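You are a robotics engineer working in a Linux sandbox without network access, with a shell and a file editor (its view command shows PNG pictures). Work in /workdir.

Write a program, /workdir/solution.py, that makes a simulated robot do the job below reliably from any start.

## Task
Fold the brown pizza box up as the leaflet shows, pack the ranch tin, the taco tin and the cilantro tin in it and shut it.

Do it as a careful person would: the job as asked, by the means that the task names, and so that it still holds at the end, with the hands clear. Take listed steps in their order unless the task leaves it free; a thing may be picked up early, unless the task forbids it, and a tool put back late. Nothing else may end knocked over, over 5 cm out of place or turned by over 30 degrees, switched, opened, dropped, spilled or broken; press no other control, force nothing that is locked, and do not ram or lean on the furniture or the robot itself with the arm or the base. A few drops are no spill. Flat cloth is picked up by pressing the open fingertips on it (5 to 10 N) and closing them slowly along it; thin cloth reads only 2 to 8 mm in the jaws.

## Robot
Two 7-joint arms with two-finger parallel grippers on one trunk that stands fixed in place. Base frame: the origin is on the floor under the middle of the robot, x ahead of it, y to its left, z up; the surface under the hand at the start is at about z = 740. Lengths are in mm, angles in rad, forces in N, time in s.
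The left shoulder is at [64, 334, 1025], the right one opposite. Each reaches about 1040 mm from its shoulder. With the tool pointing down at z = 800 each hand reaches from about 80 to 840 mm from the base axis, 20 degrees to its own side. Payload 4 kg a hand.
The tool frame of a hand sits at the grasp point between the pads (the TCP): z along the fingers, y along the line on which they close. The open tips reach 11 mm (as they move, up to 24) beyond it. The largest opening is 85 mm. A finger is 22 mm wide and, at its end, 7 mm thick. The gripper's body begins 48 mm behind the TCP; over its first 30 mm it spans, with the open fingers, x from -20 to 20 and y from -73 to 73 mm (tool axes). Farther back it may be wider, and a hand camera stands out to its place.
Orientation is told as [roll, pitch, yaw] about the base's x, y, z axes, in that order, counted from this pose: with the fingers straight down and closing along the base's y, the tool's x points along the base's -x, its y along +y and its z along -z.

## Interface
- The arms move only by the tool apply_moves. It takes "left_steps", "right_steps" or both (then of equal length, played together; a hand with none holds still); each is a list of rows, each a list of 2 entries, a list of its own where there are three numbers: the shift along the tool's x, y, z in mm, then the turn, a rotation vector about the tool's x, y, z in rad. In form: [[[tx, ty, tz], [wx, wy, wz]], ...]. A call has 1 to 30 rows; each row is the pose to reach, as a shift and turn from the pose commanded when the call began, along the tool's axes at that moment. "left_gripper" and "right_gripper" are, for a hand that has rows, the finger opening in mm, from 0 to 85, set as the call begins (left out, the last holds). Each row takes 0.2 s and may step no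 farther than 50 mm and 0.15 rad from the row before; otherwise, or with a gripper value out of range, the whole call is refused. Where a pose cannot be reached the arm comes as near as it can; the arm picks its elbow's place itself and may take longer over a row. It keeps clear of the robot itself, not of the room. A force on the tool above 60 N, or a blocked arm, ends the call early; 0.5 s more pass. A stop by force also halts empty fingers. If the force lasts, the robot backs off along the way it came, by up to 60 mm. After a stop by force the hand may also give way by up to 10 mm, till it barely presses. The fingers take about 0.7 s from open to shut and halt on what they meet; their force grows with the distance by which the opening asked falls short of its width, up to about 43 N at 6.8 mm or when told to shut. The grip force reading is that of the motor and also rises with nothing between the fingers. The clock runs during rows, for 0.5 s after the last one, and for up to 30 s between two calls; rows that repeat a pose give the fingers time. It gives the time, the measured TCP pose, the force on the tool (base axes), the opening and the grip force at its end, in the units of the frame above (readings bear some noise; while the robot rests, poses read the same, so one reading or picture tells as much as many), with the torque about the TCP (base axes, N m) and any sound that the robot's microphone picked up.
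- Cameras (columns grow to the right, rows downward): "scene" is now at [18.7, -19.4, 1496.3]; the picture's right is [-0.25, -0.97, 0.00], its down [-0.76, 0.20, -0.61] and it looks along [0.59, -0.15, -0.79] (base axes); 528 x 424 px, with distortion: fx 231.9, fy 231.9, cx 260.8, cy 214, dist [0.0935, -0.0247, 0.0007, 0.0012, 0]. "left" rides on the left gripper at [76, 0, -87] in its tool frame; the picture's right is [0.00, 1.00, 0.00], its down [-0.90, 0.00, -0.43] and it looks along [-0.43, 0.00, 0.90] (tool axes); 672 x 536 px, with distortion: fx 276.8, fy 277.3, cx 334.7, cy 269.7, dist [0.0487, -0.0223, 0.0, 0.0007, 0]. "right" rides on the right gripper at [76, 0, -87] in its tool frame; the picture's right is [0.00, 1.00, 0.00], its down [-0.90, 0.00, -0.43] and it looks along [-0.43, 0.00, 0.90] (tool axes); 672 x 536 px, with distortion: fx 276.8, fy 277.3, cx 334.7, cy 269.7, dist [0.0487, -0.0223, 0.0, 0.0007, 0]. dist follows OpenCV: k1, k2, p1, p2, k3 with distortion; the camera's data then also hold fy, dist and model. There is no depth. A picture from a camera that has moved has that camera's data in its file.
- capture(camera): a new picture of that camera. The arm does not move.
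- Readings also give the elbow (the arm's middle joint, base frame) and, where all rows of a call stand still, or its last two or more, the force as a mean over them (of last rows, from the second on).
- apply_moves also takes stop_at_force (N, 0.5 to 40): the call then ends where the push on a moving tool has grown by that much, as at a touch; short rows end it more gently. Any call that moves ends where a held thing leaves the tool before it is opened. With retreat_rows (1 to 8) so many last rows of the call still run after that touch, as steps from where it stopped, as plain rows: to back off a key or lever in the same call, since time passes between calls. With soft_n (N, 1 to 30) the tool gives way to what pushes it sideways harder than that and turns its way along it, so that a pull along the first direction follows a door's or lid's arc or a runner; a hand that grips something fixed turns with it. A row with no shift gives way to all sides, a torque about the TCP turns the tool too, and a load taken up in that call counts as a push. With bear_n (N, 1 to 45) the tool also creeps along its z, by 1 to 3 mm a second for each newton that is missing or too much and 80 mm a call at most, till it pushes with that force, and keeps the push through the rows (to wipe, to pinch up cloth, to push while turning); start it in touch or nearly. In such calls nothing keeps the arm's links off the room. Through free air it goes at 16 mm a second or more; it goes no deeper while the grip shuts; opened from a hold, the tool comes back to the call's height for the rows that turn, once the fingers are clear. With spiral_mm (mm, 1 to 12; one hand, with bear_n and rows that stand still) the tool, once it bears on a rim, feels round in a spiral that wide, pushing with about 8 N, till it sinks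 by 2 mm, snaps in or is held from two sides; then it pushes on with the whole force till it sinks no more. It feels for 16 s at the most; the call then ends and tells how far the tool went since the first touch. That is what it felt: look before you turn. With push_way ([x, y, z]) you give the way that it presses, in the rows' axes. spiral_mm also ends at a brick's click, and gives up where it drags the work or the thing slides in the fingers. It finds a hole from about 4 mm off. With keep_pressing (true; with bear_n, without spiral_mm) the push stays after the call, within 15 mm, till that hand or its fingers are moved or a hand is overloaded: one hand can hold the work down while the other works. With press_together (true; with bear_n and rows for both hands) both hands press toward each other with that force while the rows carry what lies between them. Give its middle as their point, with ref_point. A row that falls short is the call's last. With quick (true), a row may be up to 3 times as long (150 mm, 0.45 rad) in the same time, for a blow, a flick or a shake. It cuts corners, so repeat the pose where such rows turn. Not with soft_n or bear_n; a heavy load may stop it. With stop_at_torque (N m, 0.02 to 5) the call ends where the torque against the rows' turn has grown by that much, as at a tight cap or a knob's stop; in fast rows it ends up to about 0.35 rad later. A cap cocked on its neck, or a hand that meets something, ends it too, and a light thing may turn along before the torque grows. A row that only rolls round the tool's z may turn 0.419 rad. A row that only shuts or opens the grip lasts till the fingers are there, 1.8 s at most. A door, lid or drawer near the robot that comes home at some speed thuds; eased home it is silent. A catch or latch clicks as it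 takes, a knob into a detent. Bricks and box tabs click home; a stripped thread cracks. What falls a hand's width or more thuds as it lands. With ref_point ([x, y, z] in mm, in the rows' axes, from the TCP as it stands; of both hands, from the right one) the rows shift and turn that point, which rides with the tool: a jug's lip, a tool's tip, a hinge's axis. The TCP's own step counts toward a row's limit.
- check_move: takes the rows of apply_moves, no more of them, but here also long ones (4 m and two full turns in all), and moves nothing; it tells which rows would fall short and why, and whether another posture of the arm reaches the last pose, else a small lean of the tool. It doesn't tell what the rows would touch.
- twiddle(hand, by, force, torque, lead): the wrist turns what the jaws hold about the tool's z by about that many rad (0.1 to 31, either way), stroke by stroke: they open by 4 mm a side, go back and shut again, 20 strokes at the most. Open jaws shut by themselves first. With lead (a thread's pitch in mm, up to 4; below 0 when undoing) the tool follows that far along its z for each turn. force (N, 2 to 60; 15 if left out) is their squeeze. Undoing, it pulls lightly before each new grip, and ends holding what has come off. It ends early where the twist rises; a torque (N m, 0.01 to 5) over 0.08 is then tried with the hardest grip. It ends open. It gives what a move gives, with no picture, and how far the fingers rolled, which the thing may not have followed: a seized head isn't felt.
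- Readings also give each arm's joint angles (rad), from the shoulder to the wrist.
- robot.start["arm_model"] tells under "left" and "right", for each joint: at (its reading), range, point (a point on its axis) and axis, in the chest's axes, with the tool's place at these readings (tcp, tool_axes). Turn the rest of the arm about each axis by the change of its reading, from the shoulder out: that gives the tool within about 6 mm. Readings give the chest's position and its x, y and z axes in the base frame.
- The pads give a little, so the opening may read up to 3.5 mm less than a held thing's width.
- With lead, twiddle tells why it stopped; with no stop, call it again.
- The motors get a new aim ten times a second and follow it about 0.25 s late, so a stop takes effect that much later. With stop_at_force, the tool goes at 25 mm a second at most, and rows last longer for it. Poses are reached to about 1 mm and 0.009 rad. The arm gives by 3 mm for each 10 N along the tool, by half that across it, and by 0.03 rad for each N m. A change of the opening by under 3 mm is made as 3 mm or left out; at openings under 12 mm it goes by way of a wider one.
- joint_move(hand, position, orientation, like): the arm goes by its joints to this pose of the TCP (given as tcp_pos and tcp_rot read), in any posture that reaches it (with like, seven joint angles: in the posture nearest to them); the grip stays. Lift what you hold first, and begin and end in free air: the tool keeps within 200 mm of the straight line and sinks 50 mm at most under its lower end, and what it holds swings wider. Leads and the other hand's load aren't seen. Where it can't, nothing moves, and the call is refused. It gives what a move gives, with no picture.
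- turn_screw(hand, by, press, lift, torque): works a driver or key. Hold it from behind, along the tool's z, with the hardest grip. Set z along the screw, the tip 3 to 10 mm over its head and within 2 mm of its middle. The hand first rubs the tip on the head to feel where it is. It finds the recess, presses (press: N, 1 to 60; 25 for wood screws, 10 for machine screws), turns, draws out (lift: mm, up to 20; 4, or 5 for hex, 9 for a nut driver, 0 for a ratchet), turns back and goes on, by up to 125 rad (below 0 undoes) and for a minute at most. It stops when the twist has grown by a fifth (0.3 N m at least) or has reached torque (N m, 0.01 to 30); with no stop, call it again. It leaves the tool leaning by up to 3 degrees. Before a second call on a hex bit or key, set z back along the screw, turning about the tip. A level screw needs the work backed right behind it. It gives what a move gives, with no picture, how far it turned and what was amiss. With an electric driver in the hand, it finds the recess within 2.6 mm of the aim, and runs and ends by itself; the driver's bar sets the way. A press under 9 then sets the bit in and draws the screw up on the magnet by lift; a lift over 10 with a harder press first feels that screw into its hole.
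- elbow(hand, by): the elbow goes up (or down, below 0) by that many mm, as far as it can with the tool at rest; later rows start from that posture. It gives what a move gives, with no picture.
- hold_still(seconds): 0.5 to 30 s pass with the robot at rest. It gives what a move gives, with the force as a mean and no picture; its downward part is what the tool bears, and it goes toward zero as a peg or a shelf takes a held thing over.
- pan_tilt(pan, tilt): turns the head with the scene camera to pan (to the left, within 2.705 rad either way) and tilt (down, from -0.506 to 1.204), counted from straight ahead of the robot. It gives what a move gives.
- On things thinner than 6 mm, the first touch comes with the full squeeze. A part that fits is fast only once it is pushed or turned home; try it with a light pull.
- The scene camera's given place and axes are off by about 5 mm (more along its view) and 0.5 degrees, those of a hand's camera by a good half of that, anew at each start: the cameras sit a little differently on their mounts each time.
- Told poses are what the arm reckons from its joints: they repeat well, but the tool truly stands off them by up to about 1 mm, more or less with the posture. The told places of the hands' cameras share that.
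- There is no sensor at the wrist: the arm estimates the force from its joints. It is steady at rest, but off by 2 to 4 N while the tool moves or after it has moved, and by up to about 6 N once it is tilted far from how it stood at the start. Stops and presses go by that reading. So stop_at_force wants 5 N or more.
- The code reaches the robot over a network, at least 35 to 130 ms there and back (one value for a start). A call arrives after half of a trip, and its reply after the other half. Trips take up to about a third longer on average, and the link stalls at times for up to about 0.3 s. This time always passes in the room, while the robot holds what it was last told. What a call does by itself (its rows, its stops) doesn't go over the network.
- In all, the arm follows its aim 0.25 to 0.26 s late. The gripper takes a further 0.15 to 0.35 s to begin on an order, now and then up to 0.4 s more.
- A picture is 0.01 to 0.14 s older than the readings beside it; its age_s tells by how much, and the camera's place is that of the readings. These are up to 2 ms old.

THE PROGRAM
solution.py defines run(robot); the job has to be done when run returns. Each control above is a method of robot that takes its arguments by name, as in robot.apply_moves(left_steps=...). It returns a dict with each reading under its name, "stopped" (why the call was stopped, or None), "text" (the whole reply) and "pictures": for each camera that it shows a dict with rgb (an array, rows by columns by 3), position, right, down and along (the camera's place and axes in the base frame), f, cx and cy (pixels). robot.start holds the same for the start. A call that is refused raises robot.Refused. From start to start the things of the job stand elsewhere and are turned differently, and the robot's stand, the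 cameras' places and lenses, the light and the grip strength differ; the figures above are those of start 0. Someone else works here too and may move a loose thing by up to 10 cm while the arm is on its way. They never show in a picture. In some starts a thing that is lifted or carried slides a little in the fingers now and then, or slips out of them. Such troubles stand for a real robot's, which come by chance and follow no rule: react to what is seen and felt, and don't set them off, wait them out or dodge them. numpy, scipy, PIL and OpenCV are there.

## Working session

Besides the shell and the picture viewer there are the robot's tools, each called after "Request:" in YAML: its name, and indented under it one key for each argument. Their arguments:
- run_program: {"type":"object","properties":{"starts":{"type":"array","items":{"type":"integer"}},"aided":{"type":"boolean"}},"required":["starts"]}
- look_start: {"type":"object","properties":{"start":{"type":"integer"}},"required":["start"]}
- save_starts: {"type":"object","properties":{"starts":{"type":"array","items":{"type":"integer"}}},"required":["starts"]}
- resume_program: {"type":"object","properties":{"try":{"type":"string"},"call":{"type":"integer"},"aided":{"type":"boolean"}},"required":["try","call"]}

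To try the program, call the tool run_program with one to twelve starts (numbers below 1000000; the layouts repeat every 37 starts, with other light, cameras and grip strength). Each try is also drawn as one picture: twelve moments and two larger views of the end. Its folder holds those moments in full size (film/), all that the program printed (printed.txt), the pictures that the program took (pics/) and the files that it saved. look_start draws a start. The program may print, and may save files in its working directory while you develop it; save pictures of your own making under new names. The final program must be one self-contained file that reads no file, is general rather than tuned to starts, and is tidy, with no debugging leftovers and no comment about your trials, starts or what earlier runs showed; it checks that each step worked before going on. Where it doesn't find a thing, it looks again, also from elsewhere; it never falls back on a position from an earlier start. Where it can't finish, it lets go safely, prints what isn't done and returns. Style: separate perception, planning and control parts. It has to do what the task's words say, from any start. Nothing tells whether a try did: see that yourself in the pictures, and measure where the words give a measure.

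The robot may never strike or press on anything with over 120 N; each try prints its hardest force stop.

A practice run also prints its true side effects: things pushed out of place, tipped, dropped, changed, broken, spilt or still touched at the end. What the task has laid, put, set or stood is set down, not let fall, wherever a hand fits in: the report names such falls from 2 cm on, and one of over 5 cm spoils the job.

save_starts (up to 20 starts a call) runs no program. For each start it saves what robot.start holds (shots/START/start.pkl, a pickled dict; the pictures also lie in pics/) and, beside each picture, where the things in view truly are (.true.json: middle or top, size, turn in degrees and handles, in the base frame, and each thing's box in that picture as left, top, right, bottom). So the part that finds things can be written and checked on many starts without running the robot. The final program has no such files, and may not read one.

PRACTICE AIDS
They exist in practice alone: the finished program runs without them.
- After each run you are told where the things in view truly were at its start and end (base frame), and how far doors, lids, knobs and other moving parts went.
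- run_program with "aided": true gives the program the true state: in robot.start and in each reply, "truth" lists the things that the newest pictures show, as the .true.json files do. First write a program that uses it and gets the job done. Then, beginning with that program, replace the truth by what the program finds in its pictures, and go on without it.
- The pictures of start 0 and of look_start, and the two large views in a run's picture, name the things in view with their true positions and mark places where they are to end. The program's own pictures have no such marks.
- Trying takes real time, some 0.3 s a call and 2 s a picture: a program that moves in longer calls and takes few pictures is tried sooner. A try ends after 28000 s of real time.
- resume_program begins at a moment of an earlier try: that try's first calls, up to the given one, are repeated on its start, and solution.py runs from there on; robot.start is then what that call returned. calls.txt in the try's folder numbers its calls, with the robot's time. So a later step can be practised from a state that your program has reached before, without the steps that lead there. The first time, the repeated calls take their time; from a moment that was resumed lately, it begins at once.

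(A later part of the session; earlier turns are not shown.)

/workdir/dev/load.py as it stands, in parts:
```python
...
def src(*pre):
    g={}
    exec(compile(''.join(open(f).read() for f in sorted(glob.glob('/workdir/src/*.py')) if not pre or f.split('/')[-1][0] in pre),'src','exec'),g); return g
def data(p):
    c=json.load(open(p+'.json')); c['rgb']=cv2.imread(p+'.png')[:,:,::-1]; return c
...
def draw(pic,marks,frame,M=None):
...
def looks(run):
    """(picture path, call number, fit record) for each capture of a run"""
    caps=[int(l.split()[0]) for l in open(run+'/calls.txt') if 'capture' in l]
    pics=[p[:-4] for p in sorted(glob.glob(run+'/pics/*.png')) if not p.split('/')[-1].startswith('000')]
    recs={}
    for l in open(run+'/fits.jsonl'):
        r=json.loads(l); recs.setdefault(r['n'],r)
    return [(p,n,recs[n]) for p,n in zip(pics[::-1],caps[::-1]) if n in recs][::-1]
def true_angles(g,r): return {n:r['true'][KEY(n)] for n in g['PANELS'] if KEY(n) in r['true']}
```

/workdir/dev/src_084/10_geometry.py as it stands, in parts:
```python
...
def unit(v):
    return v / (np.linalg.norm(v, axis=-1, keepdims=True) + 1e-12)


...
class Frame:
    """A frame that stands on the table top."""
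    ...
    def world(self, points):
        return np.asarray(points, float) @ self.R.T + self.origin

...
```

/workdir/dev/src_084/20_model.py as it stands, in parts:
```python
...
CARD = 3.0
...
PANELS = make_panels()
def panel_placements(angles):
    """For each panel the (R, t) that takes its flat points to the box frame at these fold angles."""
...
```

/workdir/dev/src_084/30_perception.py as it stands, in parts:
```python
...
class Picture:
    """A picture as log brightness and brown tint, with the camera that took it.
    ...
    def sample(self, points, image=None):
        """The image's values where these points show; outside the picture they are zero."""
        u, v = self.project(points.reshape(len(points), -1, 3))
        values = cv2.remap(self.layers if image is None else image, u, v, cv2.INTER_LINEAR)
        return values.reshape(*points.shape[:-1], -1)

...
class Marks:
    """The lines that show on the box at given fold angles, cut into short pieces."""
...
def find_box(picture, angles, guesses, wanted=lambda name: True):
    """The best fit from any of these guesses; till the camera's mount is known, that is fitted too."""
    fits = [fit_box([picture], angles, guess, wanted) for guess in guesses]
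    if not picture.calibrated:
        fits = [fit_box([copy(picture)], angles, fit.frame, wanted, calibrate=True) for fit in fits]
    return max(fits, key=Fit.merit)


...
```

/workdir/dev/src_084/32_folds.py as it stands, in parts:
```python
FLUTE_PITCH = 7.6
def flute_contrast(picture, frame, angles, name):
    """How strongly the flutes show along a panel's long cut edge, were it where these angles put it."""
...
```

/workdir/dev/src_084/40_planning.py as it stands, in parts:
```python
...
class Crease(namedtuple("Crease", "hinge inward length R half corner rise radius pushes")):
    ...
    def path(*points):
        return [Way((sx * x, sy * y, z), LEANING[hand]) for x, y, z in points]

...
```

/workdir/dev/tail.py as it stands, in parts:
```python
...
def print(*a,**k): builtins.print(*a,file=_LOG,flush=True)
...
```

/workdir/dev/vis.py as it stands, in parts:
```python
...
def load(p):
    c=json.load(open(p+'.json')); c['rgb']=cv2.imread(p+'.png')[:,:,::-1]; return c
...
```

Request:
run_program:
  starts: [76,87,98,106,110,83]
  aided: true

```text
start 76: the program ran to its end; ended at 233 s after 133 calls; force stops 0; side effects: none; picture: runs/084_start76/film.png
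truly, at the start (base frame, mm): brown pizza box middle [632.0, 14.0, 741.0], turned 2.0 degrees; ranch tin middle [707.0, -299.0, 758.0], turned 78.0 degrees; brown pizza box inside top [632.0, 16.0, 743.0], turned 2.0 degrees; taco tin middle [616.0, -304.0, 758.0], turned 85.0 degrees; cilantro tin middle [528.0, -278.0, 758.0], turned 92.0 degrees; seasoning board middle [617.0, -296.0, 744.0], turned 83.0 degrees; brown pizza box left side middle [516.0, 9.0, 741.0], turned to 0.0 degrees (shut 90.0, open 0.0); brown pizza box left back ear middle [511.0, 120.0, 741.0], turned to 0.0 degrees (shut 90.0, open 0.0); brown pizza box left front ear middle [521.0, -103.0, 741.0], turned to -0.0 degrees (shut 90.0, open 0.0); brown pizza box inner wall middle [639.0, -152.0, 741.0], turned to 0.0 degrees (shut 90.0, open 0.0); brown pizza box left lid wing middle [517.0, 230.0, 741.0], turned to 0.0 degrees (shut 90.0, open 0.0); brown pizza box wall top middle [638.0, -125.0, 741.0], turned to -0.0 degrees (shut 90.0, open 0.0); brown pizza box back wall middle [627.0, 125.0, 741.0], turned to -0.0 degrees (shut 90.0, open 0.0); brown pizza box front wall middle [637.0, -97.0, 741.0], turned to -0.0 degrees (shut 90.0, open 0.0); brown pizza box lid middle [623.0, 231.0, 741.0], turned to 0.0 degrees (shut 90.0, open 0.0)
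truly, at the end (base frame, mm): brown pizza box middle [494.0, 35.0, 741.0], turned 0.0 degrees; ranch tin middle [707.0, -299.0, 758.0], turned 78.0 degrees; brown pizza box inside top [494.0, 37.0, 743.0], turned 0.0 degrees; taco tin middle [616.0, -304.0, 758.0], turned 85.0 degrees; cilantro tin middle [528.0, -278.0, 758.0], turned 92.0 degrees; brown pizza box right back ear middle [563.0, 115.0, 770.0], turned to 96.7 degrees (shut 90.0, open 0.0); brown pizza box left back ear middle [422.0, 113.0, 773.0], turned to 101.3 degrees (shut 90.0, open 0.0); brown pizza box front wall middle [494.0, -76.0, 742.0], turned to 0.0 degrees (shut 90.0, open 0.0); brown pizza box back wall middle [495.0, 146.0, 741.0], turned to 0.0 degrees (shut 90.0, open 0.0); brown pizza box wall top middle [494.0, -104.0, 742.0], turned to 0.3 degrees (shut 90.0, open 0.0); brown pizza box inner wall middle [493.0, -131.0, 742.0], turned to 0.0 degrees (shut 90.0, open 0.0); brown pizza box right front ear middle [605.0, -73.0, 763.0], turned to -33.7 degrees (shut 90.0, open 0.0); brown pizza box left front ear middle [381.0, -73.0, 761.0], turned to -30.2 degrees (shut 90.0, open 0.0); brown pizza box right side middle [589.0, 35.0, 766.0], turned to 81.7 degrees (shut 90.0, open 0.0); brown pizza box left side middle [396.0, 36.0, 765.0], turned to 73.4 degrees (shut 90.0, open 0.0); brown pizza box lid middle [496.0, 252.0, 741.0], turned to -0.0 degrees (shut 90.0, open 0.0)
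truly, parts that move: brown pizza box left side turns from 90 (shut) to 0 (open) degrees: 0 at the start, 0 to 155.8 on the way, 73.4 at the end; brown pizza box left back ear turns from 90 (shut) to 0 (open) degrees: 0 at the start, -62.5 to 172 on the way, 101.3 at the end; brown pizza box left front ear turns from 90 (shut) to 0 (open) degrees: -0 at the start, -62.5 to 0.2 on the way, -30.2 at the end; brown pizza box inner wall turns from 90 (shut) to 0 (open) degrees: 0 at the start, 0 to 0 on the way, 0 at the end; brown pizza box left lid wing turns from 90 (shut) to 0 (open) degrees: 0 at the start, 0 to 0.4 on the way, 0.3 at the end; brown pizza box wall top turns from 90 (shut) to 0 (open) degrees: -0 at the start, -0 to 0.4 on the way, 0.3 at the end; brown pizza box back wall turns from 90 (shut) to 0 (open) degrees: -0 at the start, -0.2 to 0.3 on the way, 0 at the end; brown pizza box front wall turns from 90 (shut) to 0 (open) degrees: -0 at the start, -0 to 0.1 on the way, 0 at the end

start 87: the program ran to its end; ended at 624 s after 325 calls; force stops 0; side effects: none; picture: runs/084_start87/film.png
truly, at the start (base frame, mm): brown pizza box middle [583.0, -158.0, 741.0], turned 23.0 degrees; ranch tin middle [431.0, -509.0, 758.0], turned -82.0 degrees; brown pizza box inside top [582.0, -156.0, 743.0], turned 23.0 degrees; taco tin middle [516.0, -474.0, 758.0], turned -75.0 degrees; cilantro tin middle [607.0, -470.0, 758.0], turned -68.0 degrees; seasoning board middle [517.0, -482.0, 744.0], turned -77.0 degrees; brown pizza box left lid wing middle [400.0, 4.0, 741.0], turned to 0.0 degrees (shut 90.0, open 0.0); brown pizza box left back ear middle [433.0, -101.0, 741.0], turned to 0.0 degrees (shut 90.0, open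 0.0); brown pizza box left front ear middle [519.0, -306.0, 741.0], turned to -0.0 degrees (shut 90.0, open 0.0); brown pizza box lid middle [499.0, 43.0, 741.0], turned to 0.0 degrees (shut 90.0, open 0.0); brown pizza box back wall middle [540.0, -55.0, 741.0], turned to -0.0 degrees (shut 90.0, open 0.0); brown pizza box lid flap middle [459.0, 136.0, 741.0], turned to 0.0 degrees (shut 90.0, open 0.0); brown pizza box left side middle [475.0, -203.0, 741.0], turned to 0.0 degrees (shut 90.0, open 0.0); brown pizza box inner wall middle [647.0, -312.0, 741.0], turned to 0.0 degrees (shut 90.0, open 0.0); brown pizza box wall top middle [636.0, -286.0, 741.0], turned to -0.0 degrees (shut 90.0, open 0.0); brown pizza box front wall middle [626.0, -261.0, 741.0], turned to -0.0 degrees (shut 90.0, open 0.0)
truly, at the end (base frame, mm): brown pizza box middle [495.0, -81.0, 741.0], turned -1.0 degrees; brown pizza box wall top middle [494.0, -164.0, 790.0], turned to 90.7 degrees (shut 90.0, open 0.0); brown pizza box front wall middle [494.0, -168.0, 766.0], turned to 89.4 degrees (shut 90.0, open 0.0); brown pizza box inner wall middle [494.0, -161.0, 766.0], turned to 88.5 degrees (shut 90.0, open 0.0); brown pizza box lid flap middle [494.0, -156.0, 764.0], turned to 85.2 degrees (shut 90.0, open 0.0); brown pizza box lid middle [495.0, -74.0, 787.0], turned to 94.5 degrees (shut 90.0, open 0.0); brown pizza box left lid wing middle [410.0, -76.0, 768.0], turned to 95.8 degrees (shut 90.0, open 0.0); brown pizza box right lid wing middle [580.0, -77.0, 768.0], turned to 96.9 degrees (shut 90.0, open 0.0); brown pizza box left side middle [404.0, -80.0, 766.0], turned to 90.3 degrees (shut 90.0, open 0.0); brown pizza box back wall middle [496.0, 7.0, 766.0],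 turned to 87.6 degrees (shut 90.0, open 0.0); brown pizza box right side middle [586.0, -82.0, 766.0], turned to 91.3 degrees (shut 90.0, open 0.0); brown pizza box right back ear middle [559.0, 2.0, 765.0], turned to 90.1 degrees (shut 90.0, open 0.0); brown pizza box left back ear middle [432.0, 3.0, 766.0], turned to 89.9 degrees (shut 90.0, open 0.0); seasoning board middle [517.0, -482.0, 744.0], turned -77.0 degrees; pizza box leaflet middle [894.0, -59.0, 873.0], turned -82.0 degrees
truly, parts that move: brown pizza box left lid wing turns from 90 (shut) to 0 (open) degrees: 0 at the start, 0 to 165.4 on the way, 95.8 at the end; brown pizza box left back ear turns from 90 (shut) to 0 (open) degrees: 0 at the start, -58.7 to 172 on the way, 89.9 at the end; brown pizza box left front ear turns from 90 (shut) to 0 (open) degrees: -0 at the start, -58.7 to 172 on the way, 89.6 at the end; brown pizza box lid turns from 90 (shut) to 0 (open) degrees: 0 at the start, -1.1 to 94.5 on the way, 94.5 at the end; brown pizza box back wall turns from 90 (shut) to 0 (open) degrees: -0 at the start, -0.1 to 90.8 on the way, 87.6 at the end; brown pizza box lid flap turns from 90 (shut) to 0 (open) degrees: 0 at the start, 0 to 111 on the way, 85.2 at the end; brown pizza box left side turns from 90 (shut) to 0 (open) degrees: 0 at the start, 0 to 154.7 on the way, 90.3 at the end; brown pizza box inner wall turns from 90 (shut) to 0 (open) degrees: 0 at the start, -1.2 to 108.9 on the way, 88.5 at the end

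start 98: the program ran to its end; ended at 637 s after 330 calls; force stops 0; side effects: none; picture: runs/084_start98/film.png
truly, at the start (base frame, mm): brown pizza box middle [517.0, 32.0, 741.0], turned -2.0 degrees; ranch tin middle [513.0, -328.0, 758.0], turned -118.0 degrees; brown pizza box inside top [517.0, 33.0, 743.0], turned -2.0 degrees; taco tin middle [602.0, -349.0, 758.0], turned -111.0 degrees; cilantro tin middle [678.0, -400.0, 758.0], turned -104.0 degrees; brown pizza box left side middle [401.0, 36.0, 741.0], turned to 0.0 degrees (shut 90.0, open 0.0); brown pizza box left back ear middle [405.0, 147.0, 741.0], turned to 0.0 degrees (shut 90.0, open 0.0); brown pizza box back wall middle [521.0, 143.0, 741.0], turned to -0.0 degrees (shut 90.0, open 0.0); brown pizza box left front ear middle [397.0, -76.0, 741.0], turned to -0.0 degrees (shut 90.0, open 0.0); brown pizza box front wall middle [513.0, -80.0, 741.0], turned to -0.0 degrees (shut 90.0, open 0.0); brown pizza box wall top middle [512.0, -107.0, 741.0], turned to -0.0 degrees (shut 90.0, open 0.0); brown pizza box right side middle [633.0, 27.0, 741.0], turned to 0.0 degrees (shut 90.0, open 0.0); brown pizza box inner wall middle [511.0, -135.0, 741.0], turned to 0.0 degrees (shut 90.0, open 0.0); brown pizza box right back ear middle [637.0, 138.0, 741.0], turned to 0.0 degrees (shut 90.0, open 0.0); brown pizza box left lid wing middle [419.0, 256.0, 741.0], turned to 0.0 degrees (shut 90.0, open 0.0); brown pizza box lid middle [525.0, 249.0, 741.0], turned to 0.0 degrees (shut 90.0, open 0.0)
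truly, at the end (base frame, mm): brown pizza box middle [500.0, -76.0, 741.0], turned -1.0 degrees; brown pizza box wall top middle [498.0, -159.0, 791.0], turned to 89.8 degrees (shut 90.0, open 0.0); brown pizza box front wall middle [498.0, -163.0, 766.0], turned to 89.4 degrees (shut 90.0, open 0.0); brown pizza box inner wall middle [498.0, -156.0, 766.0], turned to 89.4 degrees (shut 90.0, open 0.0); brown pizza box lid flap middle [498.0, -151.0, 764.0], turned to 85.1 degrees (shut 90.0, open 0.0); brown pizza box lid middle [500.0, -69.0, 787.0], turned to 94.6 degrees (shut 90.0, open 0.0); brown pizza box left lid wing middle [415.0, -70.0, 768.0], turned to 96.0 degrees (shut 90.0, open 0.0); brown pizza box right lid wing middle [584.0, -73.0, 768.0], turned to 96.7 degrees (shut 90.0, open 0.0); brown pizza box left side middle [408.0, -74.0, 766.0], turned to 90.4 degrees (shut 90.0, open 0.0); brown pizza box right side middle [590.0, -78.0, 766.0], turned to 91.3 degrees (shut 90.0, open 0.0); brown pizza box back wall middle [501.0, 12.0, 766.0], turned to 87.7 degrees (shut 90.0, open 0.0); brown pizza box left back ear middle [437.0, 8.0, 766.0], turned to 91.4 degrees (shut 90.0, open 0.0); brown pizza box right back ear middle [564.0, 5.0, 765.0], turned to 91.8 degrees (shut 90.0, open 0.0); seasoning board middle [602.0, -347.0, 744.0], turned -115.0 degrees; pizza box leaflet middle [830.0, 46.0, 873.0], turned -93.0 degrees
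truly, parts that move: brown pizza box left side turns from 90 (shut) to 0 (open) degrees: 0 at the start, 0 to 156 on the way, 90.4 at the end; brown pizza box left back ear turns from 90 (shut) to 0 (open) degrees: 0 at the start, -62.5 to 172 on the way, 91.4 at the end; brown pizza box back wall turns from 90 (shut) to 0 (open) degrees: -0 at the start, -0.2 to 90.7 on the way, 87.7 at the end; brown pizza box left front ear turns from 90 (shut) to 0 (open) degrees: -0 at the start, -62.5 to 171.6 on the way, 89.6 at the end; brown pizza box front wall turns from 90 (shut) to 0 (open) degrees: -0 at the start, -0.1 to 90.7 on the way, 89.4 at the end; brown pizza box wall top turns from 90 (shut) to 0 (open) degrees: -0 at the start, -0 to 98.5 on the way, 89.8 at the end; brown pizza box right side turns from 90 (shut) to 0 (open) degrees: 0 at the start, 0 to 157.7 on the way, 91.3 at the end; brown pizza box inner wall turns from 90 (shut) to 0 (open) degrees: 0 at the start, -0.8 to 108.1 on the way, 89.4 at the end

start 106: the program ran to its end; ended at 612 s after 323 calls; force stops 0; side effects: none; picture: runs/084_start106/film.png
truly, at the start (base frame, mm): brown pizza box middle [640.0, -77.0, 741.0], turned -3.0 degrees; ranch tin middle [750.0, -498.0, 758.0], turned -74.0 degrees; brown pizza box inside top [640.0, -76.0, 743.0], turned -3.0 degrees; taco tin middle [828.0, -451.0, 758.0], turned -67.0 degrees; cilantro tin middle [918.0, -433.0, 758.0], turned -60.0 degrees; brown pizza box left side middle [524.0, -71.0, 741.0], turned to -0.0 degrees (shut 90.0, open 0.0); brown pizza box left back ear middle [530.0, 39.0, 741.0], turned to 0.0 degrees (shut 90.0, open 0.0); brown pizza box left front ear middle [518.0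, -183.0, 741.0], turned to -0.0 degrees (shut 90.0, open 0.0); brown pizza box left lid wing middle [546.0, 149.0, 741.0], turned to 0.0 degrees (shut 90.0, open 0.0); brown pizza box back wall middle [646.0, 34.0, 741.0], turned to -0.0 degrees (shut 90.0, open 0.0); brown pizza box front wall middle [634.0, -188.0, 741.0], turned to -0.0 degrees (shut 90.0, open 0.0); brown pizza box wall top middle [633.0, -216.0, 741.0], turned to -0.0 degrees (shut 90.0, open 0.0); brown pizza box inner wall middle [631.0, -244.0, 741.0], turned to -0.0 degrees (shut 90.0, open 0.0); brown pizza box lid middle [652.0, 140.0, 741.0], turned to 0.0 degrees (shut 90.0, open 0.0)
truly, at the end (base frame, mm): brown pizza box middle [562.0, -76.0, 741.0], turned 0.0 degrees; ranch tin middle [516.0, -93.0, 753.0], turned -63.0 degrees; brown pizza box wall top middle [563.0, -160.0, 790.0], turned to 90.6 degrees (shut 90.0, open 0.0); brown pizza box front wall middle [563.0, -163.0, 766.0], turned to 89.4 degrees (shut 90.0, open 0.0); brown pizza box inner wall middle [563.0, -156.0, 766.0], turned to 88.6 degrees (shut 90.0, open 0.0); brown pizza box lid flap middle [563.0, -151.0, 767.0], turned to 86.6 degrees (shut 90.0, open 0.0); brown pizza box lid middle [562.0, -69.0, 789.0], turned to 93.2 degrees (shut 90.0, open 0.0); brown pizza box right lid wing middle [647.0, -72.0, 770.0], turned to 96.9 degrees (shut 90.0, open 0.0); brown pizza box left lid wing middle [477.0, -73.0, 770.0], turned to 96.2 degrees (shut 90.0, open 0.0); brown pizza box right side middle [653.0, -76.0, 766.0], turned to 91.2 degrees (shut 90.0, open 0.0); brown pizza box left side middle [470.0, -76.0, 766.0], turned to 89.4 degrees (shut 90.0, open 0.0); brown pizza box back wall middle [562.0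, 11.0, 766.0], turned to 88.0 degrees (shut 90.0, open 0.0); brown pizza box left back ear middle [498.0, 6.0, 766.0], turned to 92.3 degrees (shut 90.0, open 0.0); brown pizza box right back ear middle [625.0, 5.0, 765.0], turned to 94.9 degrees (shut 90.0, open 0.0); seasoning board middle [831.0, -458.0, 744.0], turned -69.0 degrees
truly, parts that move: brown pizza box left side turns from 90 (shut) to 0 (open) degrees: -0 at the start, -0 to 154.3 on the way, 89.4 at the end; brown pizza box left back ear turns from 90 (shut) to 0 (open) degrees: 0 at the start, -56.7 to 171.6 on the way, 92.3 at the end; brown pizza box left front ear turns from 90 (shut) to 0 (open) degrees: -0 at the start, -56.8 to 170.5 on the way, 89.6 at the end; brown pizza box left lid wing turns from 90 (shut) to 0 (open) degrees: 0 at the start, 0 to 166 on the way, 96.2 at the end; brown pizza box back wall turns from 90 (shut) to 0 (open) degrees: -0 at the start, -0.3 to 90.7 on the way, 88 at the end; brown pizza box front wall turns from 90 (shut) to 0 (open) degrees: -0 at the start, -0 to 90.7 on the way, 89.4 at the end; brown pizza box wall top turns from 90 (shut) to 0 (open) degrees: -0 at the start, -0 to 98.5 on the way, 90.6 at the end; brown pizza box inner wall turns from 90 (shut) to 0 (open) degrees: -0 at the start, -1.5 to 109.7 on the way, 88.6 at the end

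start 110: the program ran to its end; ended at 609 s after 319 calls; force stops 0; side effects: none; picture: runs/084_start110/film.png
truly, at the start (base frame, mm): brown pizza box middle [653.0, 15.0, 741.0], turned 1.0 degrees; ranch tin middle [604.0, -378.0, 758.0], turned -106.0 degrees; brown pizza box inside top [653.0, 17.0, 743.0], turned 1.0 degrees; taco tin middle [695.0, -379.0, 758.0], turned -99.0 degrees; cilantro tin middle [781.0, -411.0, 758.0], turned -92.0 degrees; brown pizza box left side middle [537.0, 13.0, 741.0], turned to 0.0 degrees (shut 90.0, open 0.0); brown pizza box left back ear middle [536.0, 124.0, 741.0], turned to 0.0 degrees (shut 90.0, open 0.0); seasoning board middle [694.0, -387.0, 744.0], turned -101.0 degrees; brown pizza box left front ear middle [539.0, -99.0, 741.0], turned to -0.0 degrees (shut 90.0, open 0.0); brown pizza box inner wall middle [655.0, -152.0, 741.0], turned to -0.0 degrees (shut 90.0, open 0.0); brown pizza box left lid wing middle [544.0, 234.0, 741.0], turned to 0.0 degrees (shut 90.0, open 0.0); brown pizza box wall top middle [655.0, -124.0, 741.0], turned to -0.0 degrees (shut 90.0, open 0.0); brown pizza box front wall middle [655.0, -96.0, 741.0], turned to -0.0 degrees (shut 90.0, open 0.0); brown pizza box back wall middle [652.0, 126.0, 741.0], turned to -0.0 degrees (shut 90.0, open 0.0)
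truly, at the end (base frame, mm): brown pizza box middle [585.0, -79.0, 741.0], turned -1.0 degrees; cilantro tin middle [627.0, -97.0, 753.0], turned -32.0 degrees; brown pizza box wall top middle [584.0, -163.0, 791.0], turned to 90.3 degrees (shut 90.0, open 0.0); brown pizza box front wall middle [584.0, -166.0, 766.0], turned to 89.4 degrees (shut 90.0, open 0.0); brown pizza box inner wall middle [584.0, -159.0, 766.0], turned to 88.9 degrees (shut 90.0, open 0.0); brown pizza box lid flap middle [584.0, -154.0, 767.0], turned to 86.1 degrees (shut 90.0, open 0.0); brown pizza box lid middle [585.0, -72.0, 789.0], turned to 93.6 degrees (shut 90.0, open 0.0); brown pizza box right lid wing middle [670.0, -76.0, 770.0], turned to 96.0 degrees (shut 90.0, open 0.0); brown pizza box left lid wing middle [500.0, -74.0, 770.0], turned to 96.7 degrees (shut 90.0, open 0.0); brown pizza box right side middle [676.0, -80.0, 766.0], turned to 91.0 degrees (shut 90.0, open 0.0); brown pizza box left side middle [493.0, -78.0, 766.0], turned to 89.9 degrees (shut 90.0, open 0.0); brown pizza box back wall middle [586.0, 9.0, 766.0], turned to 87.5 degrees (shut 90.0, open 0.0); brown pizza box left back ear middle [522.0, 5.0, 766.0], turned to 89.5 degrees (shut 90.0, open 0.0); brown pizza box right back ear middle [649.0, 3.0, 765.0], turned to 89.8 degrees (shut 90.0, open 0.0); seasoning board middle [694.0, -387.0, 744.0], turned -101.0 degrees
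truly, parts that move: brown pizza box left side turns from 90 (shut) to 0 (open) degrees: 0 at the start, -1.7 to 155.8 on the way, 89.9 at the end; brown pizza box left back ear turns from 90 (shut) to 0 (open) degrees: 0 at the start, -61.6 to 171.9 on the way, 89.5 at the end; brown pizza box left front ear turns from 90 (shut) to 0 (open) degrees: -0 at the start, -61.7 to 170.2 on the way, 89.6 at the end; brown pizza box inner wall turns from 90 (shut) to 0 (open) degrees: -0 at the start, -1.1 to 109.2 on the way, 88.9 at the end; brown pizza box left lid wing turns from 90 (shut) to 0 (open) degrees: 0 at the start, 0 to 166.8 on the way, 96.7 at the end; brown pizza box wall top turns from 90 (shut) to 0 (open) degrees: -0 at the start, -0 to 98.5 on the way, 90.3 at the end; brown pizza box front wall turns from 90 (shut) to 0 (open) degrees: -0 at the start, -0 to 90.7 on the way, 89.4 at the end; brown pizza box back wall turns from 90 (shut) to 0 (open) degrees: -0 at the start, -0.2 to 90.7 on the way, 87.5 at the end

start 83: the program ran to its end; ended at 647 s after 338 calls; force stops 0; side effects: none; picture: runs/084_start83/film.png
truly, at the start (base frame, mm): brown pizza box middle [455.0, 29.0, 741.0], turned 23.0 degrees; ranch tin middle [649.0, -370.0, 758.0], turned 59.0 degrees; brown pizza box inside top [454.0, 31.0, 743.0], turned 23.0 degrees; taco tin middle [561.0, -344.0, 758.0], turned 66.0 degrees; cilantro tin middle [487.0, -290.0, 758.0], turned 73.0 degrees; brown pizza box left front ear middle [392.0, -119.0, 741.0], turned to -0.0 degrees (shut 90.0, open 0.0); brown pizza box back wall middle [411.0, 132.0, 741.0], turned to -0.0 degrees (shut 90.0, open 0.0); brown pizza box right back ear middle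 [518.0, 177.0, 741.0], turned to 0.0 degrees (shut 90.0, open 0.0); seasoning board middle [564.0, -337.0, 744.0], turned 64.0 degrees; brown pizza box right side middle [562.0, 75.0, 741.0], turned to 0.0 degrees (shut 90.0, open 0.0); brown pizza box left back ear middle [305.0, 86.0, 741.0], turned to 0.0 degrees (shut 90.0, open 0.0); brown pizza box left side middle [348.0, -16.0, 741.0], turned to 0.0 degrees (shut 90.0, open 0.0); brown pizza box lid middle [370.0, 229.0, 741.0], turned to -0.0 degrees (shut 90.0, open 0.0); brown pizza box front wall middle [498.0, -73.0, 741.0], turned to -0.0 degrees (shut 90.0, open 0.0); brown pizza box inner wall middle [520.0, -124.0, 741.0], turned to -0.0 degrees (shut 90.0, open 0.0); brown pizza box right lid wing middle [466.0, 274.0, 741.0], turned to 0.0 degrees (shut 90.0, open 0.0)
truly, at the end (base frame, mm): brown pizza box middle [498.0, -75.0, 741.0], turned 0.0 degrees; brown pizza box wall top middle [497.0, -158.0, 791.0], turned to 89.6 degrees (shut 90.0, open 0.0); brown pizza box front wall middle [497.0, -162.0, 766.0], turned to 89.4 degrees (shut 90.0, open 0.0); brown pizza box inner wall middle [497.0, -155.0, 766.0], turned to 89.6 degrees (shut 90.0, open 0.0); brown pizza box lid flap middle [497.0, -150.0, 764.0], turned to 85.2 degrees (shut 90.0, open 0.0); brown pizza box right front ear middle [559.0, -159.0, 766.0], turned to 89.6 degrees (shut 90.0, open 0.0); brown pizza box left front ear middle [435.0, -158.0, 766.0], turned to 89.6 degrees (shut 90.0, open 0.0); brown pizza box lid middle [498.0, -68.0, 787.0], turned to 94.5 degrees (shut 90.0, open 0.0); brown pizza box right lid wing middle [583.0, -71.0, 768.0], turned to 95.9 degrees (shut 90.0, open 0.0); brown pizza box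 left lid wing middle [413.0, -70.0, 768.0], turned to 94.9 degrees (shut 90.0, open 0.0); brown pizza box right side middle [589.0, -76.0, 766.0], turned to 90.6 degrees (shut 90.0, open 0.0); brown pizza box left side middle [406.0, -74.0, 766.0], turned to 89.7 degrees (shut 90.0, open 0.0); brown pizza box back wall middle [499.0, 13.0, 766.0], turned to 87.8 degrees (shut 90.0, open 0.0); brown pizza box left back ear middle [434.0, 8.0, 766.0], turned to 91.7 degrees (shut 90.0, open 0.0); brown pizza box right back ear middle [562.0, 7.0, 766.0], turned to 92.1 degrees (shut 90.0, open 0.0); seasoning board middle [564.0, -337.0, 744.0], turned 64.0 degrees
truly, parts that move: brown pizza box left front ear turns from 90 (shut) to 0 (open) degrees: -0 at the start, -59.1 to 171.8 on the way, 89.6 at the end; brown pizza box back wall turns from 90 (shut) to 0 (open) degrees: -0 at the start, -0.3 to 90.7 on the way, 87.8 at the end; brown pizza box right back ear turns from 90 (shut) to 0 (open) degrees: 0 at the start, -62.5 to 172 on the way, 92.1 at the end; brown pizza box right side turns from 90 (shut) to 0 (open) degrees: 0 at the start, 0 to 155.9 on the way, 90.6 at the end; brown pizza box left back ear turns from 90 (shut) to 0 (open) degrees: 0 at the start, -59 to 172 on the way, 91.7 at the end; brown pizza box left side turns from 90 (shut) to 0 (open) degrees: 0 at the start, 0 to 154.7 on the way, 89.7 at the end; brown pizza box lid turns from 90 (shut) to 0 (open) degrees: -0 at the start, -1.3 to 94.5 on the way, 94.5 at the end; brown pizza box front wall turns from 90 (shut) to 0 (open) degrees: -0 at the start, -0 to 90.7 on the way, 89.4 at the end
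```

```bash
cd /workdir; sed -n '/== 4/,$p' runs/084_start76/log.txt | grep -v "let_go\|brace\|release\|__init__" | cut -c1-140 | head -50; for s in 87 98 106 110 83; do grep -h "Trouble\|Not done" runs/084_start$s/log.txt | tr '\n' ' '; echo; done
```

```text
== 4 folding the back ears call 74
75 135.4 travel<fold_back_ears L[-0.2 119.1 113.1] F[0 -1 1] g0 eo-36
76 0.0 look<look capture
    fit (493.8,39.7,0.1) err(-0.1,1.4,0.2) q0.75 s37
79 145.3 fold_ear<fold_back_ears L[77.2 44. 22.6] F[-7 2 2] g0 eo-38 Fs=81 Ffe=-34 Fbe=172 box(494.3,37.1,0.2)
80 146.6 fold_ear<fold_back_ears L[77.2 44. 22.6] F[-7 2 2] g0 eo-38
81 148.9 fold_ear<fold_back_ears L[65.8 118.6 85.5] F[-2 2 -2] g0 eo-40 Fbe=97
82 155.5 fold_ear<fold_back_ears L[-79.7 44.7 22. ] F[0 1 -1] g0 Ns=74 Nbe=172 box(495.1,36.5,-0.5)
83 157.3 fold_ear<fold_back_ears L[-79.7 44.9 22. ] F[0 1 -1] g0
84 159.6 fold_ear<fold_back_ears L[-66. 117.8 85.7] F[-2 2 -2] g0 Nbe=97
86 162.5 travel<fold_back_ears R[-0.3 -99.7 123.2] F[1 -1 -1] g0 eo53
87 163.5 travel<fold_back_ears L[0.6 69.4 93.1] F[-1 1 0] g0 eo-37
88 0.0 look<look capture
    fit (495.4,37.7,0.2) err(0.3,1.4,0.5) q0.77 s17
    far side=82 true 81.7
    near side=72 true 73.7
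    far back ear=98 true 96.7
    near back ear=0 true 96.6 MISMEASURED
Trouble with folding the back ears: the near back ear shows at 0 degrees.
== 4 folding the back ears call 90
91 167.1 travel<fold_back_ears L[-0.2 118.5 112.6] F[0 -1 2] g0 eo-38
92 0.0 look<look capture
    fit (495.7,38.1,0.0) err(0.6,1.8,0.3) q0.70 s33
95 177.2 fold_ear<fold_back_ears L[-79.9 44.3 22. ] F[1 -1 1] g0 Nbe=170
96 178.4 fold_ear<fold_back_ears L[-79.9 44.3 22. ] F[1 -1 1] g0
97 180.8 fold_ear<fold_back_ears L[-65.9 118.1 85.1] F[-1 0 -1] g0 Nbe=100
99 183.3 travel<fold_back_ears R[-0.2 -98.9 122.9] F[1 0 -1] g0 eo53
100 184.3 travel<fold_back_ears L[0.2 68.5 92.4] F[0 2 0] g0 eo-39
101 0.0 look<look capture
    fit (495.5,37.4,-0.0) err(0.4,1.3,0.3) q0.81 s20
    far side=81 true 81.7
    near side=71 true 73.7
    far back ear=97 true 96.7
    near back ear=0 true 99.9 MISMEASURED
Trouble with folding the back ears: the near back ear shows at 0 degrees.
== 4 folding the back ears call 104
105 188.8 travel<fold_back_ears L[-0.2 119.7 112.2] F[-1 -1 1] g0 eo-38
106 0.0 look<look capture
    fit (495.1,37.4,-0.1) err(0.0,1.3,0.2) q0.71 s34
109 199.0 fold_ear<fold_back_ears L[-80.1 45.5 21.8] F[0 0 -1] g0 Nbe=171
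110 200.2 fold_ear<fold_back_ears L[-80.1 45.5 21.9] F[0 0 -1] g0
111 202.6 fold_ear<fold_back_ears L[-65.8 118.8 84.8] F[0 0 -1] g0 Nbe=101
113 205.1 travel<fold_back_ears R[-0.1 -99.5 123.7] F[1 -1 -1] g0 eo53
114 206.1 travel<fold_back_ears L[0.2 69.4 91.8] F[-1 0 1] g0 eo-40
115 0.0 look<look capture
    fit (495.5,37.3,0.1) err(0.4,1.2,0.4) q0.79 s18
    far side=82 true 81.7
    near side=72 true 73.4
    far back ear=98 true 96.7
    near back ear=0 true 101.3 MISMEASURED
Trouble with shutting the lid: INJECT at 179. 
Trouble with packing the ranch tin: the ranch tin is not safe in the fingers. Trouble with shutting the lid: INJECT at 168. 
Trouble with shutting the lid: INJECT at 157. 
Trouble with shutting the lid: INJECT at 179. 
Trouble with shutting the lid: INJECT at 168. 
```

```bash
cd /workdir && grep -B8 -A14 "Trouble with packing" runs/084_start98/log.txt | grep -v "capture\|  fit\|None" | cut -c1-220; cat > dev/t_ear.py <<'E'
import sys; sys.path.insert(0,'dev')
from load import *
g=src(); globals().update({k:v for k,v in g.items() if k[0]!='_'})
p,n,r=[x for x in looks('runs/084_start76') if x[1]==88][0]
pic=Picture(data(p),np.array(r['mount']),np.array(r['cast'])); A=true_angles(g,r)
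F=find_box(pic,r['angles'],[Frame(*r['frame'])],lambda n:n in r['sure']).frame
A2=dict(r['angles']); A2['near side']=72; A2['far side']=82
for nm in ('near back ear','far back ear'):
    c=np.array([flute_contrast(pic,F,{**A2,nm:a},nm) for a in np.arange(-60,126)]); print(nm,np.median(c).round(3),c.max().round(3),c.argmax()-60,(c[140:175:2]*100).round(1))
im=draw(pic,Marks(A),Frame(*r['tf'])); raw=np.clip(np.array(pic.data['rgb'])*1.5,0,255).astype(np.uint8)[:,:,::-1]
cv2.imwrite('dev/o.png',np.hstack([raw,im]))
E
python3 dev/t_ear.py
```

```text
    tin ranch h8.0 [ 514.3 -315.2  748. ] like 0.98 ([514.0, -316.0, 758.0], 0)
210 424.6 touch_down<pick_tin R[18.6 -239.4 37.9] F[1 0 -1] g68
211 426.4 touch_down<pick_tin R[18. -239.1 15.6] F[0 -1 -2] g68
212 428.6 grip<pick_tin R[18.2 -239.7 11.9] F[0 -1 -2] g52/36N
213 429.6 carry<pick_tin R[18.7 -240.2 44.2] F[-1 -1 -2] g52/35N ra[18 -240 50]
214 432.8 carry<place_tin R[-7.9 -135.3 69.3] F[-1 0 -2] g40/0N eo-43 ra[1 -163 18] STOP stopped in row 13 (right hand): the held thing left the tool; the commanded pose is now the measured one
Trouble with packing the ranch tin: the ranch tin is not safe in the fingers.
215 434.0 rise<let_go R[-9.1 -135.3 129.7] F[0 -1 -2] g45/0N eo-48
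216 435.0 rise<let_go R[-9.1 -135.6 128.7] F[0 0 -2] g45/0N eo-48
== 11 packing the ranch tin call 216
217 436.0 rise<seek_tin R[-9.7 -135.7 129.9] F[0 -1 -2] g45/0N eo-48
218 438.0 grip<seek_tin R[-10.6 -135.9 135.2] F[0 -1 -2] g69 eo-48
219 442.5 swing<seek_tin joint_move R[-7.9 -73.5 166.8] F[0 -1 -2] g69 q[0.7 0.5 0.2 1.6 0.1 1.1 1.3]
    tin ranch h8.0 [ 500.3 -239.6  748. ] like 0.93 ([499.0, -239.0, 758.0], 0)
    tin ranch h0 [ 501.1 -245.6  740. ] like 0.96 ([499.0, -239.0, 758.0], 0)
    grip (-60, 10) crowding 0.0
221 444.3 travel<approach_tin R[3.2 -170.2 67.8] F[-1 -1 -1] g69
    tin taco h8.0 [ 603.9 -338.4  748. ] like 0.90 ([602.0, -339.0, 758.0], 0)
    tin cilantro h8.0 [ 678.5 -389.7  748. ] like 0.91 ([677.0, -392.0, 758.0], 0)
near back ear 0.055 0.269 94 [ 1.2  1.5  2.1  3.6  4.   6.8 17.2 26.9  3.  10.2 10.5  7.7  4.1  2.3  1.2  1.1  0.6  1.1]
far back ear 0.012 0.436 98 [ 0.5  0.1  0.8  1.1  1.6  1.5  1.7  3.  17.5 43.6 27.2 12.2  7.4  3.2  2.7  2.3  4.3  4.8]
```

View /workdir/dev/o.png

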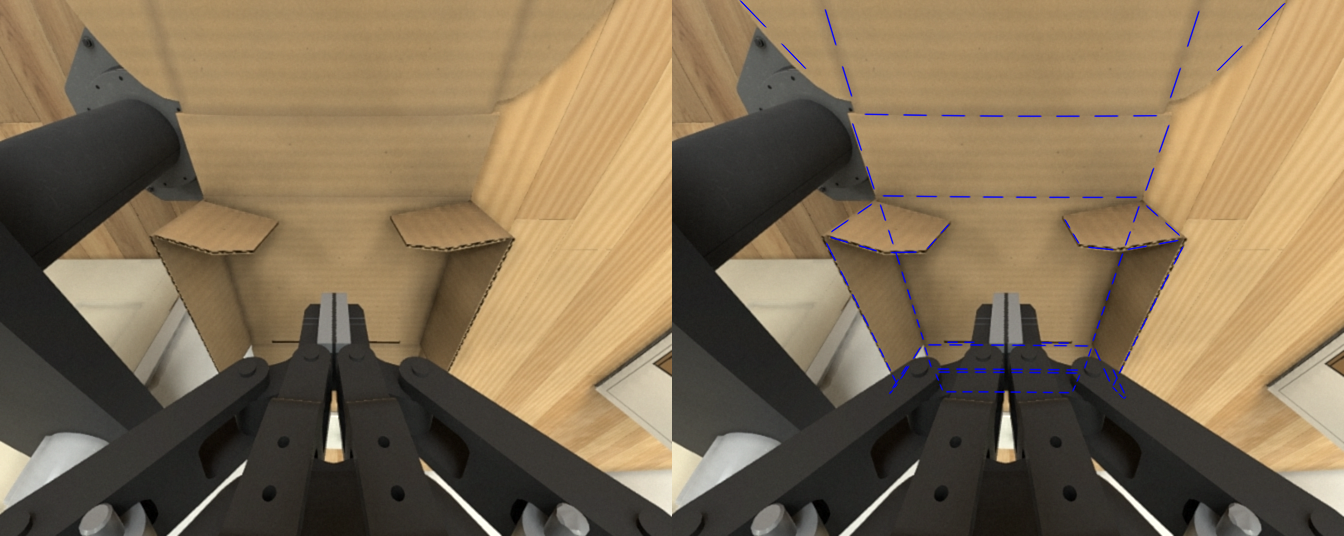

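```bash
cd /workdir; cat > dev/t_flute.py <<'E'
import sys,re; sys.path.insert(0,'dev')
from load import *
from multiprocessing import Pool
cv2.setNumThreads(1)
g=src(); globals().update({k:v for k,v in g.items() if k[0]!='_'})
def one(run):
    M={}; n=step=None; fr=None
    for l in open(run+'/log.txt'):
        m=re.match(r'== (\d+)',l)
        if m: step=int(m[1])
        m=re.match(r'(\d+) ',l)
        if m: n=int(m[1]); best=0
        m=re.match(r'\s+fit \(([^)]*)\) .* q([\d.]+) s(\d+)',l)
        if m and n and float(m[2])*int(m[3])>best: best=float(m[2])*int(m[3]); fr=[float(x) for x in m[1].split(',')]
        m=re.match(r'\s+((?:far|near) [a-z ]+)=(-?\d+) true (\S+)',l)
        if m: M.setdefault(n,[]).append((step,fr,m[1],float(m[2]),float(m[3])))
    out=[]
    for p,n,r in looks(run):
        if n not in M: continue
        pic=Picture(data(p),np.array(r['mount']),np.array(r['cast'])); A=dict(r['angles'])
        for step,fr,nm,meas,true in M[n]:
            F=Frame(*fr); cand=np.arange(-60 if nm.endswith(' ear') else 10,126,1.0)
            prof=[]
            for a in cand:
                R,t=panel_placements({**A,nm:a})[nm]
                c=np.array([(x,y,CARD/2) for x,y in PANELS[nm].outline]); p0,p1=c[np.abs(c[:,0])==np.abs(c[:,0]).max()]
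                al=np.arange(1,np.linalg.norm(p1-p0)-1,FLUTE_PITCH/8)
                prof.append(pic.sample(F.world((p0+unit(p1-p0)*al[:,None])@R.T+t)[None])[0])
            out.append((run,step,nm,meas,true,cand,np.array(prof)))
            A[nm]=meas or A[nm]
    return out
R=sum(Pool(2).map(one,sorted(glob.glob('runs/08[1234]_start*')+glob.glob('runs/07[69]_start*'))),[])
pickle.dump(R,open('dev/flutes.pkl','wb')); print(len(R))
E
python3 dev/t_flute.py; cat > dev/t_flute2.py <<'E'
import pickle,numpy as np,collections
from scipy.ndimage import gaussian_filter1d
np.set_printoptions(suppress=True,precision=3,linewidth=200)
R=pickle.load(open('dev/flutes.pkl','rb'))
W=np.convolve(np.ones(8),np.ones(24))/96
def plain(p):
    b=p[:,0]; return np.median(np.abs(np.convolve(b*np.exp(2j*np.pi*np.arange(len(b))/8),W,'valid')))
def clear(p):
    return plain(p)*(p[:,2].mean()>0.5)
def lit(p):
    b=np.exp(p[:,0]); return np.median(np.abs(np.convolve(b*np.exp(2j*np.pi*np.arange(len(b))/8),W,'valid')))/100
def pure(p):
    b=p[:,0]; c=np.abs(np.convolve(b*np.exp(2j*np.pi*np.arange(len(b))/8),W,'valid'))
    var=np.convolve(b*b,W/2,'valid')-np.convolve(b,W/2,'valid')**2
    return np.median(c*np.minimum(1,c*c/(2*var+1e-6)))
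for f in (plain,pure):
    D=collections.defaultdict(list)
    for run,step,nm,meas,true,cand,prof in R:
        c=gaussian_filter1d([f(p) for p in prof],0.7); near=np.abs(cand-true)<11
        D[f'{step:02d} '+nm.split(' ',1)[1]].append((c[near].max(),c[np.abs(cand-true)>18].max(),c[near].max()/np.median(c),cand[c.argmax()]-true))
    print(f.__name__)
    for k in sorted(D):
        v=np.array(D[k]); print(f'{k:13s}',len(v),'peak',np.percentile(v[:,0],[0,5,50]),'other',np.percentile(v[:,1],[50,95,100]),'ratio',np.percentile(v[:,2],[0,5]).round(1),'minrel',(v[:,0]/v[:,1]).min().round(2),'err',v[:,3].min().round(),v[:,3].max().round())
E
python3 dev/t_flute2.py
```

```text
620
plain
03 side       88 peak [0.088 0.128 0.265] other [0.017 0.031 0.054] ratio [ 9.4 17.7] minrel 4.24 err -2.0 2.0
04 back ear   94 peak [0.12  0.177 0.36 ] other [0.051 0.158 0.189] ratio [2.7 5.6] minrel 1.16 err -4.0 11.0
04 side       94 peak [0.025 0.068 0.191] other [0.021 0.035 0.047] ratio [1.9 5.7] minrel 1.1 err -3.0 1.0
05 front ear  88 peak [0.237 0.274 0.381] other [0.072 0.16  0.186] ratio [5.9 7.5] minrel 2.04 err -9.0 0.0
05 side       88 peak [0.101 0.115 0.241] other [0.025 0.045 0.065] ratio [11.9 20. ] minrel 3.53 err -8.0 7.0
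09 wing       86 peak [0.21  0.245 0.442] other [0.017 0.062 0.085] ratio [ 9.6 14.5] minrel 5.42 err -8.0 -0.0
15 side       82 peak [0.056 0.076 0.164] other [0.018 0.023 0.029] ratio [5.  9.8] minrel 2.71 err -2.0 1.0
pure
03 side       88 peak [0.046 0.083 0.211] other [0.001 0.003 0.004] ratio [ 77.8 197.1] minrel 31.69 err -2.0 2.0
04 back ear   94 peak [0.033 0.077 0.215] other [0.011 0.026 0.049] ratio [37.  61.1] minrel 2.23 err -4.0 10.0
04 side       94 peak [0.009 0.042 0.143] other [0.002 0.004 0.007] ratio [17.4 52. ] minrel 6.05 err -3.0 1.0
05 front ear  88 peak [0.036 0.08  0.166] other [0.012 0.029 0.035] ratio [18.9 97.5] minrel 1.28 err -9.0 0.0
05 side       88 peak [0.069 0.083 0.188] other [0.001 0.003 0.005] ratio [117.5 204.5] minrel 45.93 err -9.0 7.0
09 wing       86 peak [0.136 0.2   0.348] other [0.002 0.006 0.007] ratio [203.1 310.3] minrel 51.71 err -7.0 -0.0
15 side       82 peak [0.006 0.012 0.101] other [0.007 0.01  0.011] ratio [ 8.8 36.4] minrel 0.76 err -3.0 13.0
```

```bash
cd /workdir && ls && cat build && wc -l src/* && cat src/32_folds.py
```

```text
L
L2
S
S2
__pycache__
build
dev
mk
pics
runs
shots
solution.py
src
start0
v
#!/bin/bash
# ./build            final program
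# ./build dev [first last [statefile]] [< extra code]
cd /workdir; cat src/*.py > solution.py
if [ "$1" = dev ]; then
  cat dev/tail.py >> solution.py
  echo "FIRST,LAST=${2:-0},${3:-99}" >> solution.py
  if [ -n "$4" ]; then python3 -c "import json,sys;print('STATE=',repr(json.load(open('$4'))))" >> solution.py; fi
  if [ -n "$X" ]; then cat $X >> solution.py; fi
fi
python3 -m py_compile solution.py; date
   80 src/10_geometry.py
   81 src/20_model.py
  296 src/30_perception.py
   41 src/32_folds.py
  106 src/34_table.py
  316 src/40_planning.py
  294 src/50_control.py
  566 src/60_job.py
 1780 total
FLUTE_PITCH = 7.6


def flute_contrast(picture, frame, angles, name):
    """How strongly the flutes show along a panel's long cut edge, were it where these angles put it."""
    R, t = panel_placements(angles)[name]
    corners = np.array([(x, y, CARD / 2) for x, y in PANELS[name].outline])
    a, b = corners[np.abs(corners[:, 0]) == np.abs(corners[:, 0]).max()]
    along = np.arange(1, np.linalg.norm(b - a) - 1, FLUTE_PITCH / 8)
    bright = picture.sample(frame.world((a + unit(b - a) * along[:, None]) @ R.T + t)[None])[0, :, BRIGHT]
    window = np.convolve(np.ones(8), np.ones(24)) / 96
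    return np.median(np.abs(np.convolve(bright * np.exp(2j * np.pi * along / FLUTE_PITCH), window, "valid")))


def measure_by_flutes(picture, frame, angles, name):
    """The angle of a side, an ear or a wing; 0 if its cut edge shows at none."""
    candidates = np.arange(-60 if name.endswith(" ear") else 10, 126, 1.0)
    contrast = [flute_contrast(picture, frame, {**angles, name: angle}, name) for angle in candidates]
    contrast = gaussian_filter1d(contrast, 0.7)
    return float(candidates[contrast.argmax()]) if contrast.max() > max(0.04, 4 * np.median(contrast)) else 0.0


def measure_by_outline(picture, frame, angles, name, candidates):
    """The angle at which the free edges beyond a fold show; 0 unless clearly better than lying flat."""
    def strength(angle):
        marks = Marks({**angles, name: angle}, lambda panel: hangs_from(panel, name), hinges=False)
        match = Match(picture, marks, frame, reach=4)
        return match.strength(slack=2.5)[0].sum() / max(match.seen.sum(), 8)

    best = max(candidates, key=strength)
    return float(best) if strength(best) > max(strength(0), strength(4)) + 0.25 else 0.0


def measure_fold(picture, frame, angles, name):
    if name == "flap":
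        return measure_by_outline(picture, frame, angles, name, range(40, 81, 2))
    if name == "back wall":
        return measure_by_outline(picture, frame, angles, name, range(20, 56))
    return measure_by_flutes(picture, frame, angles, name)
```

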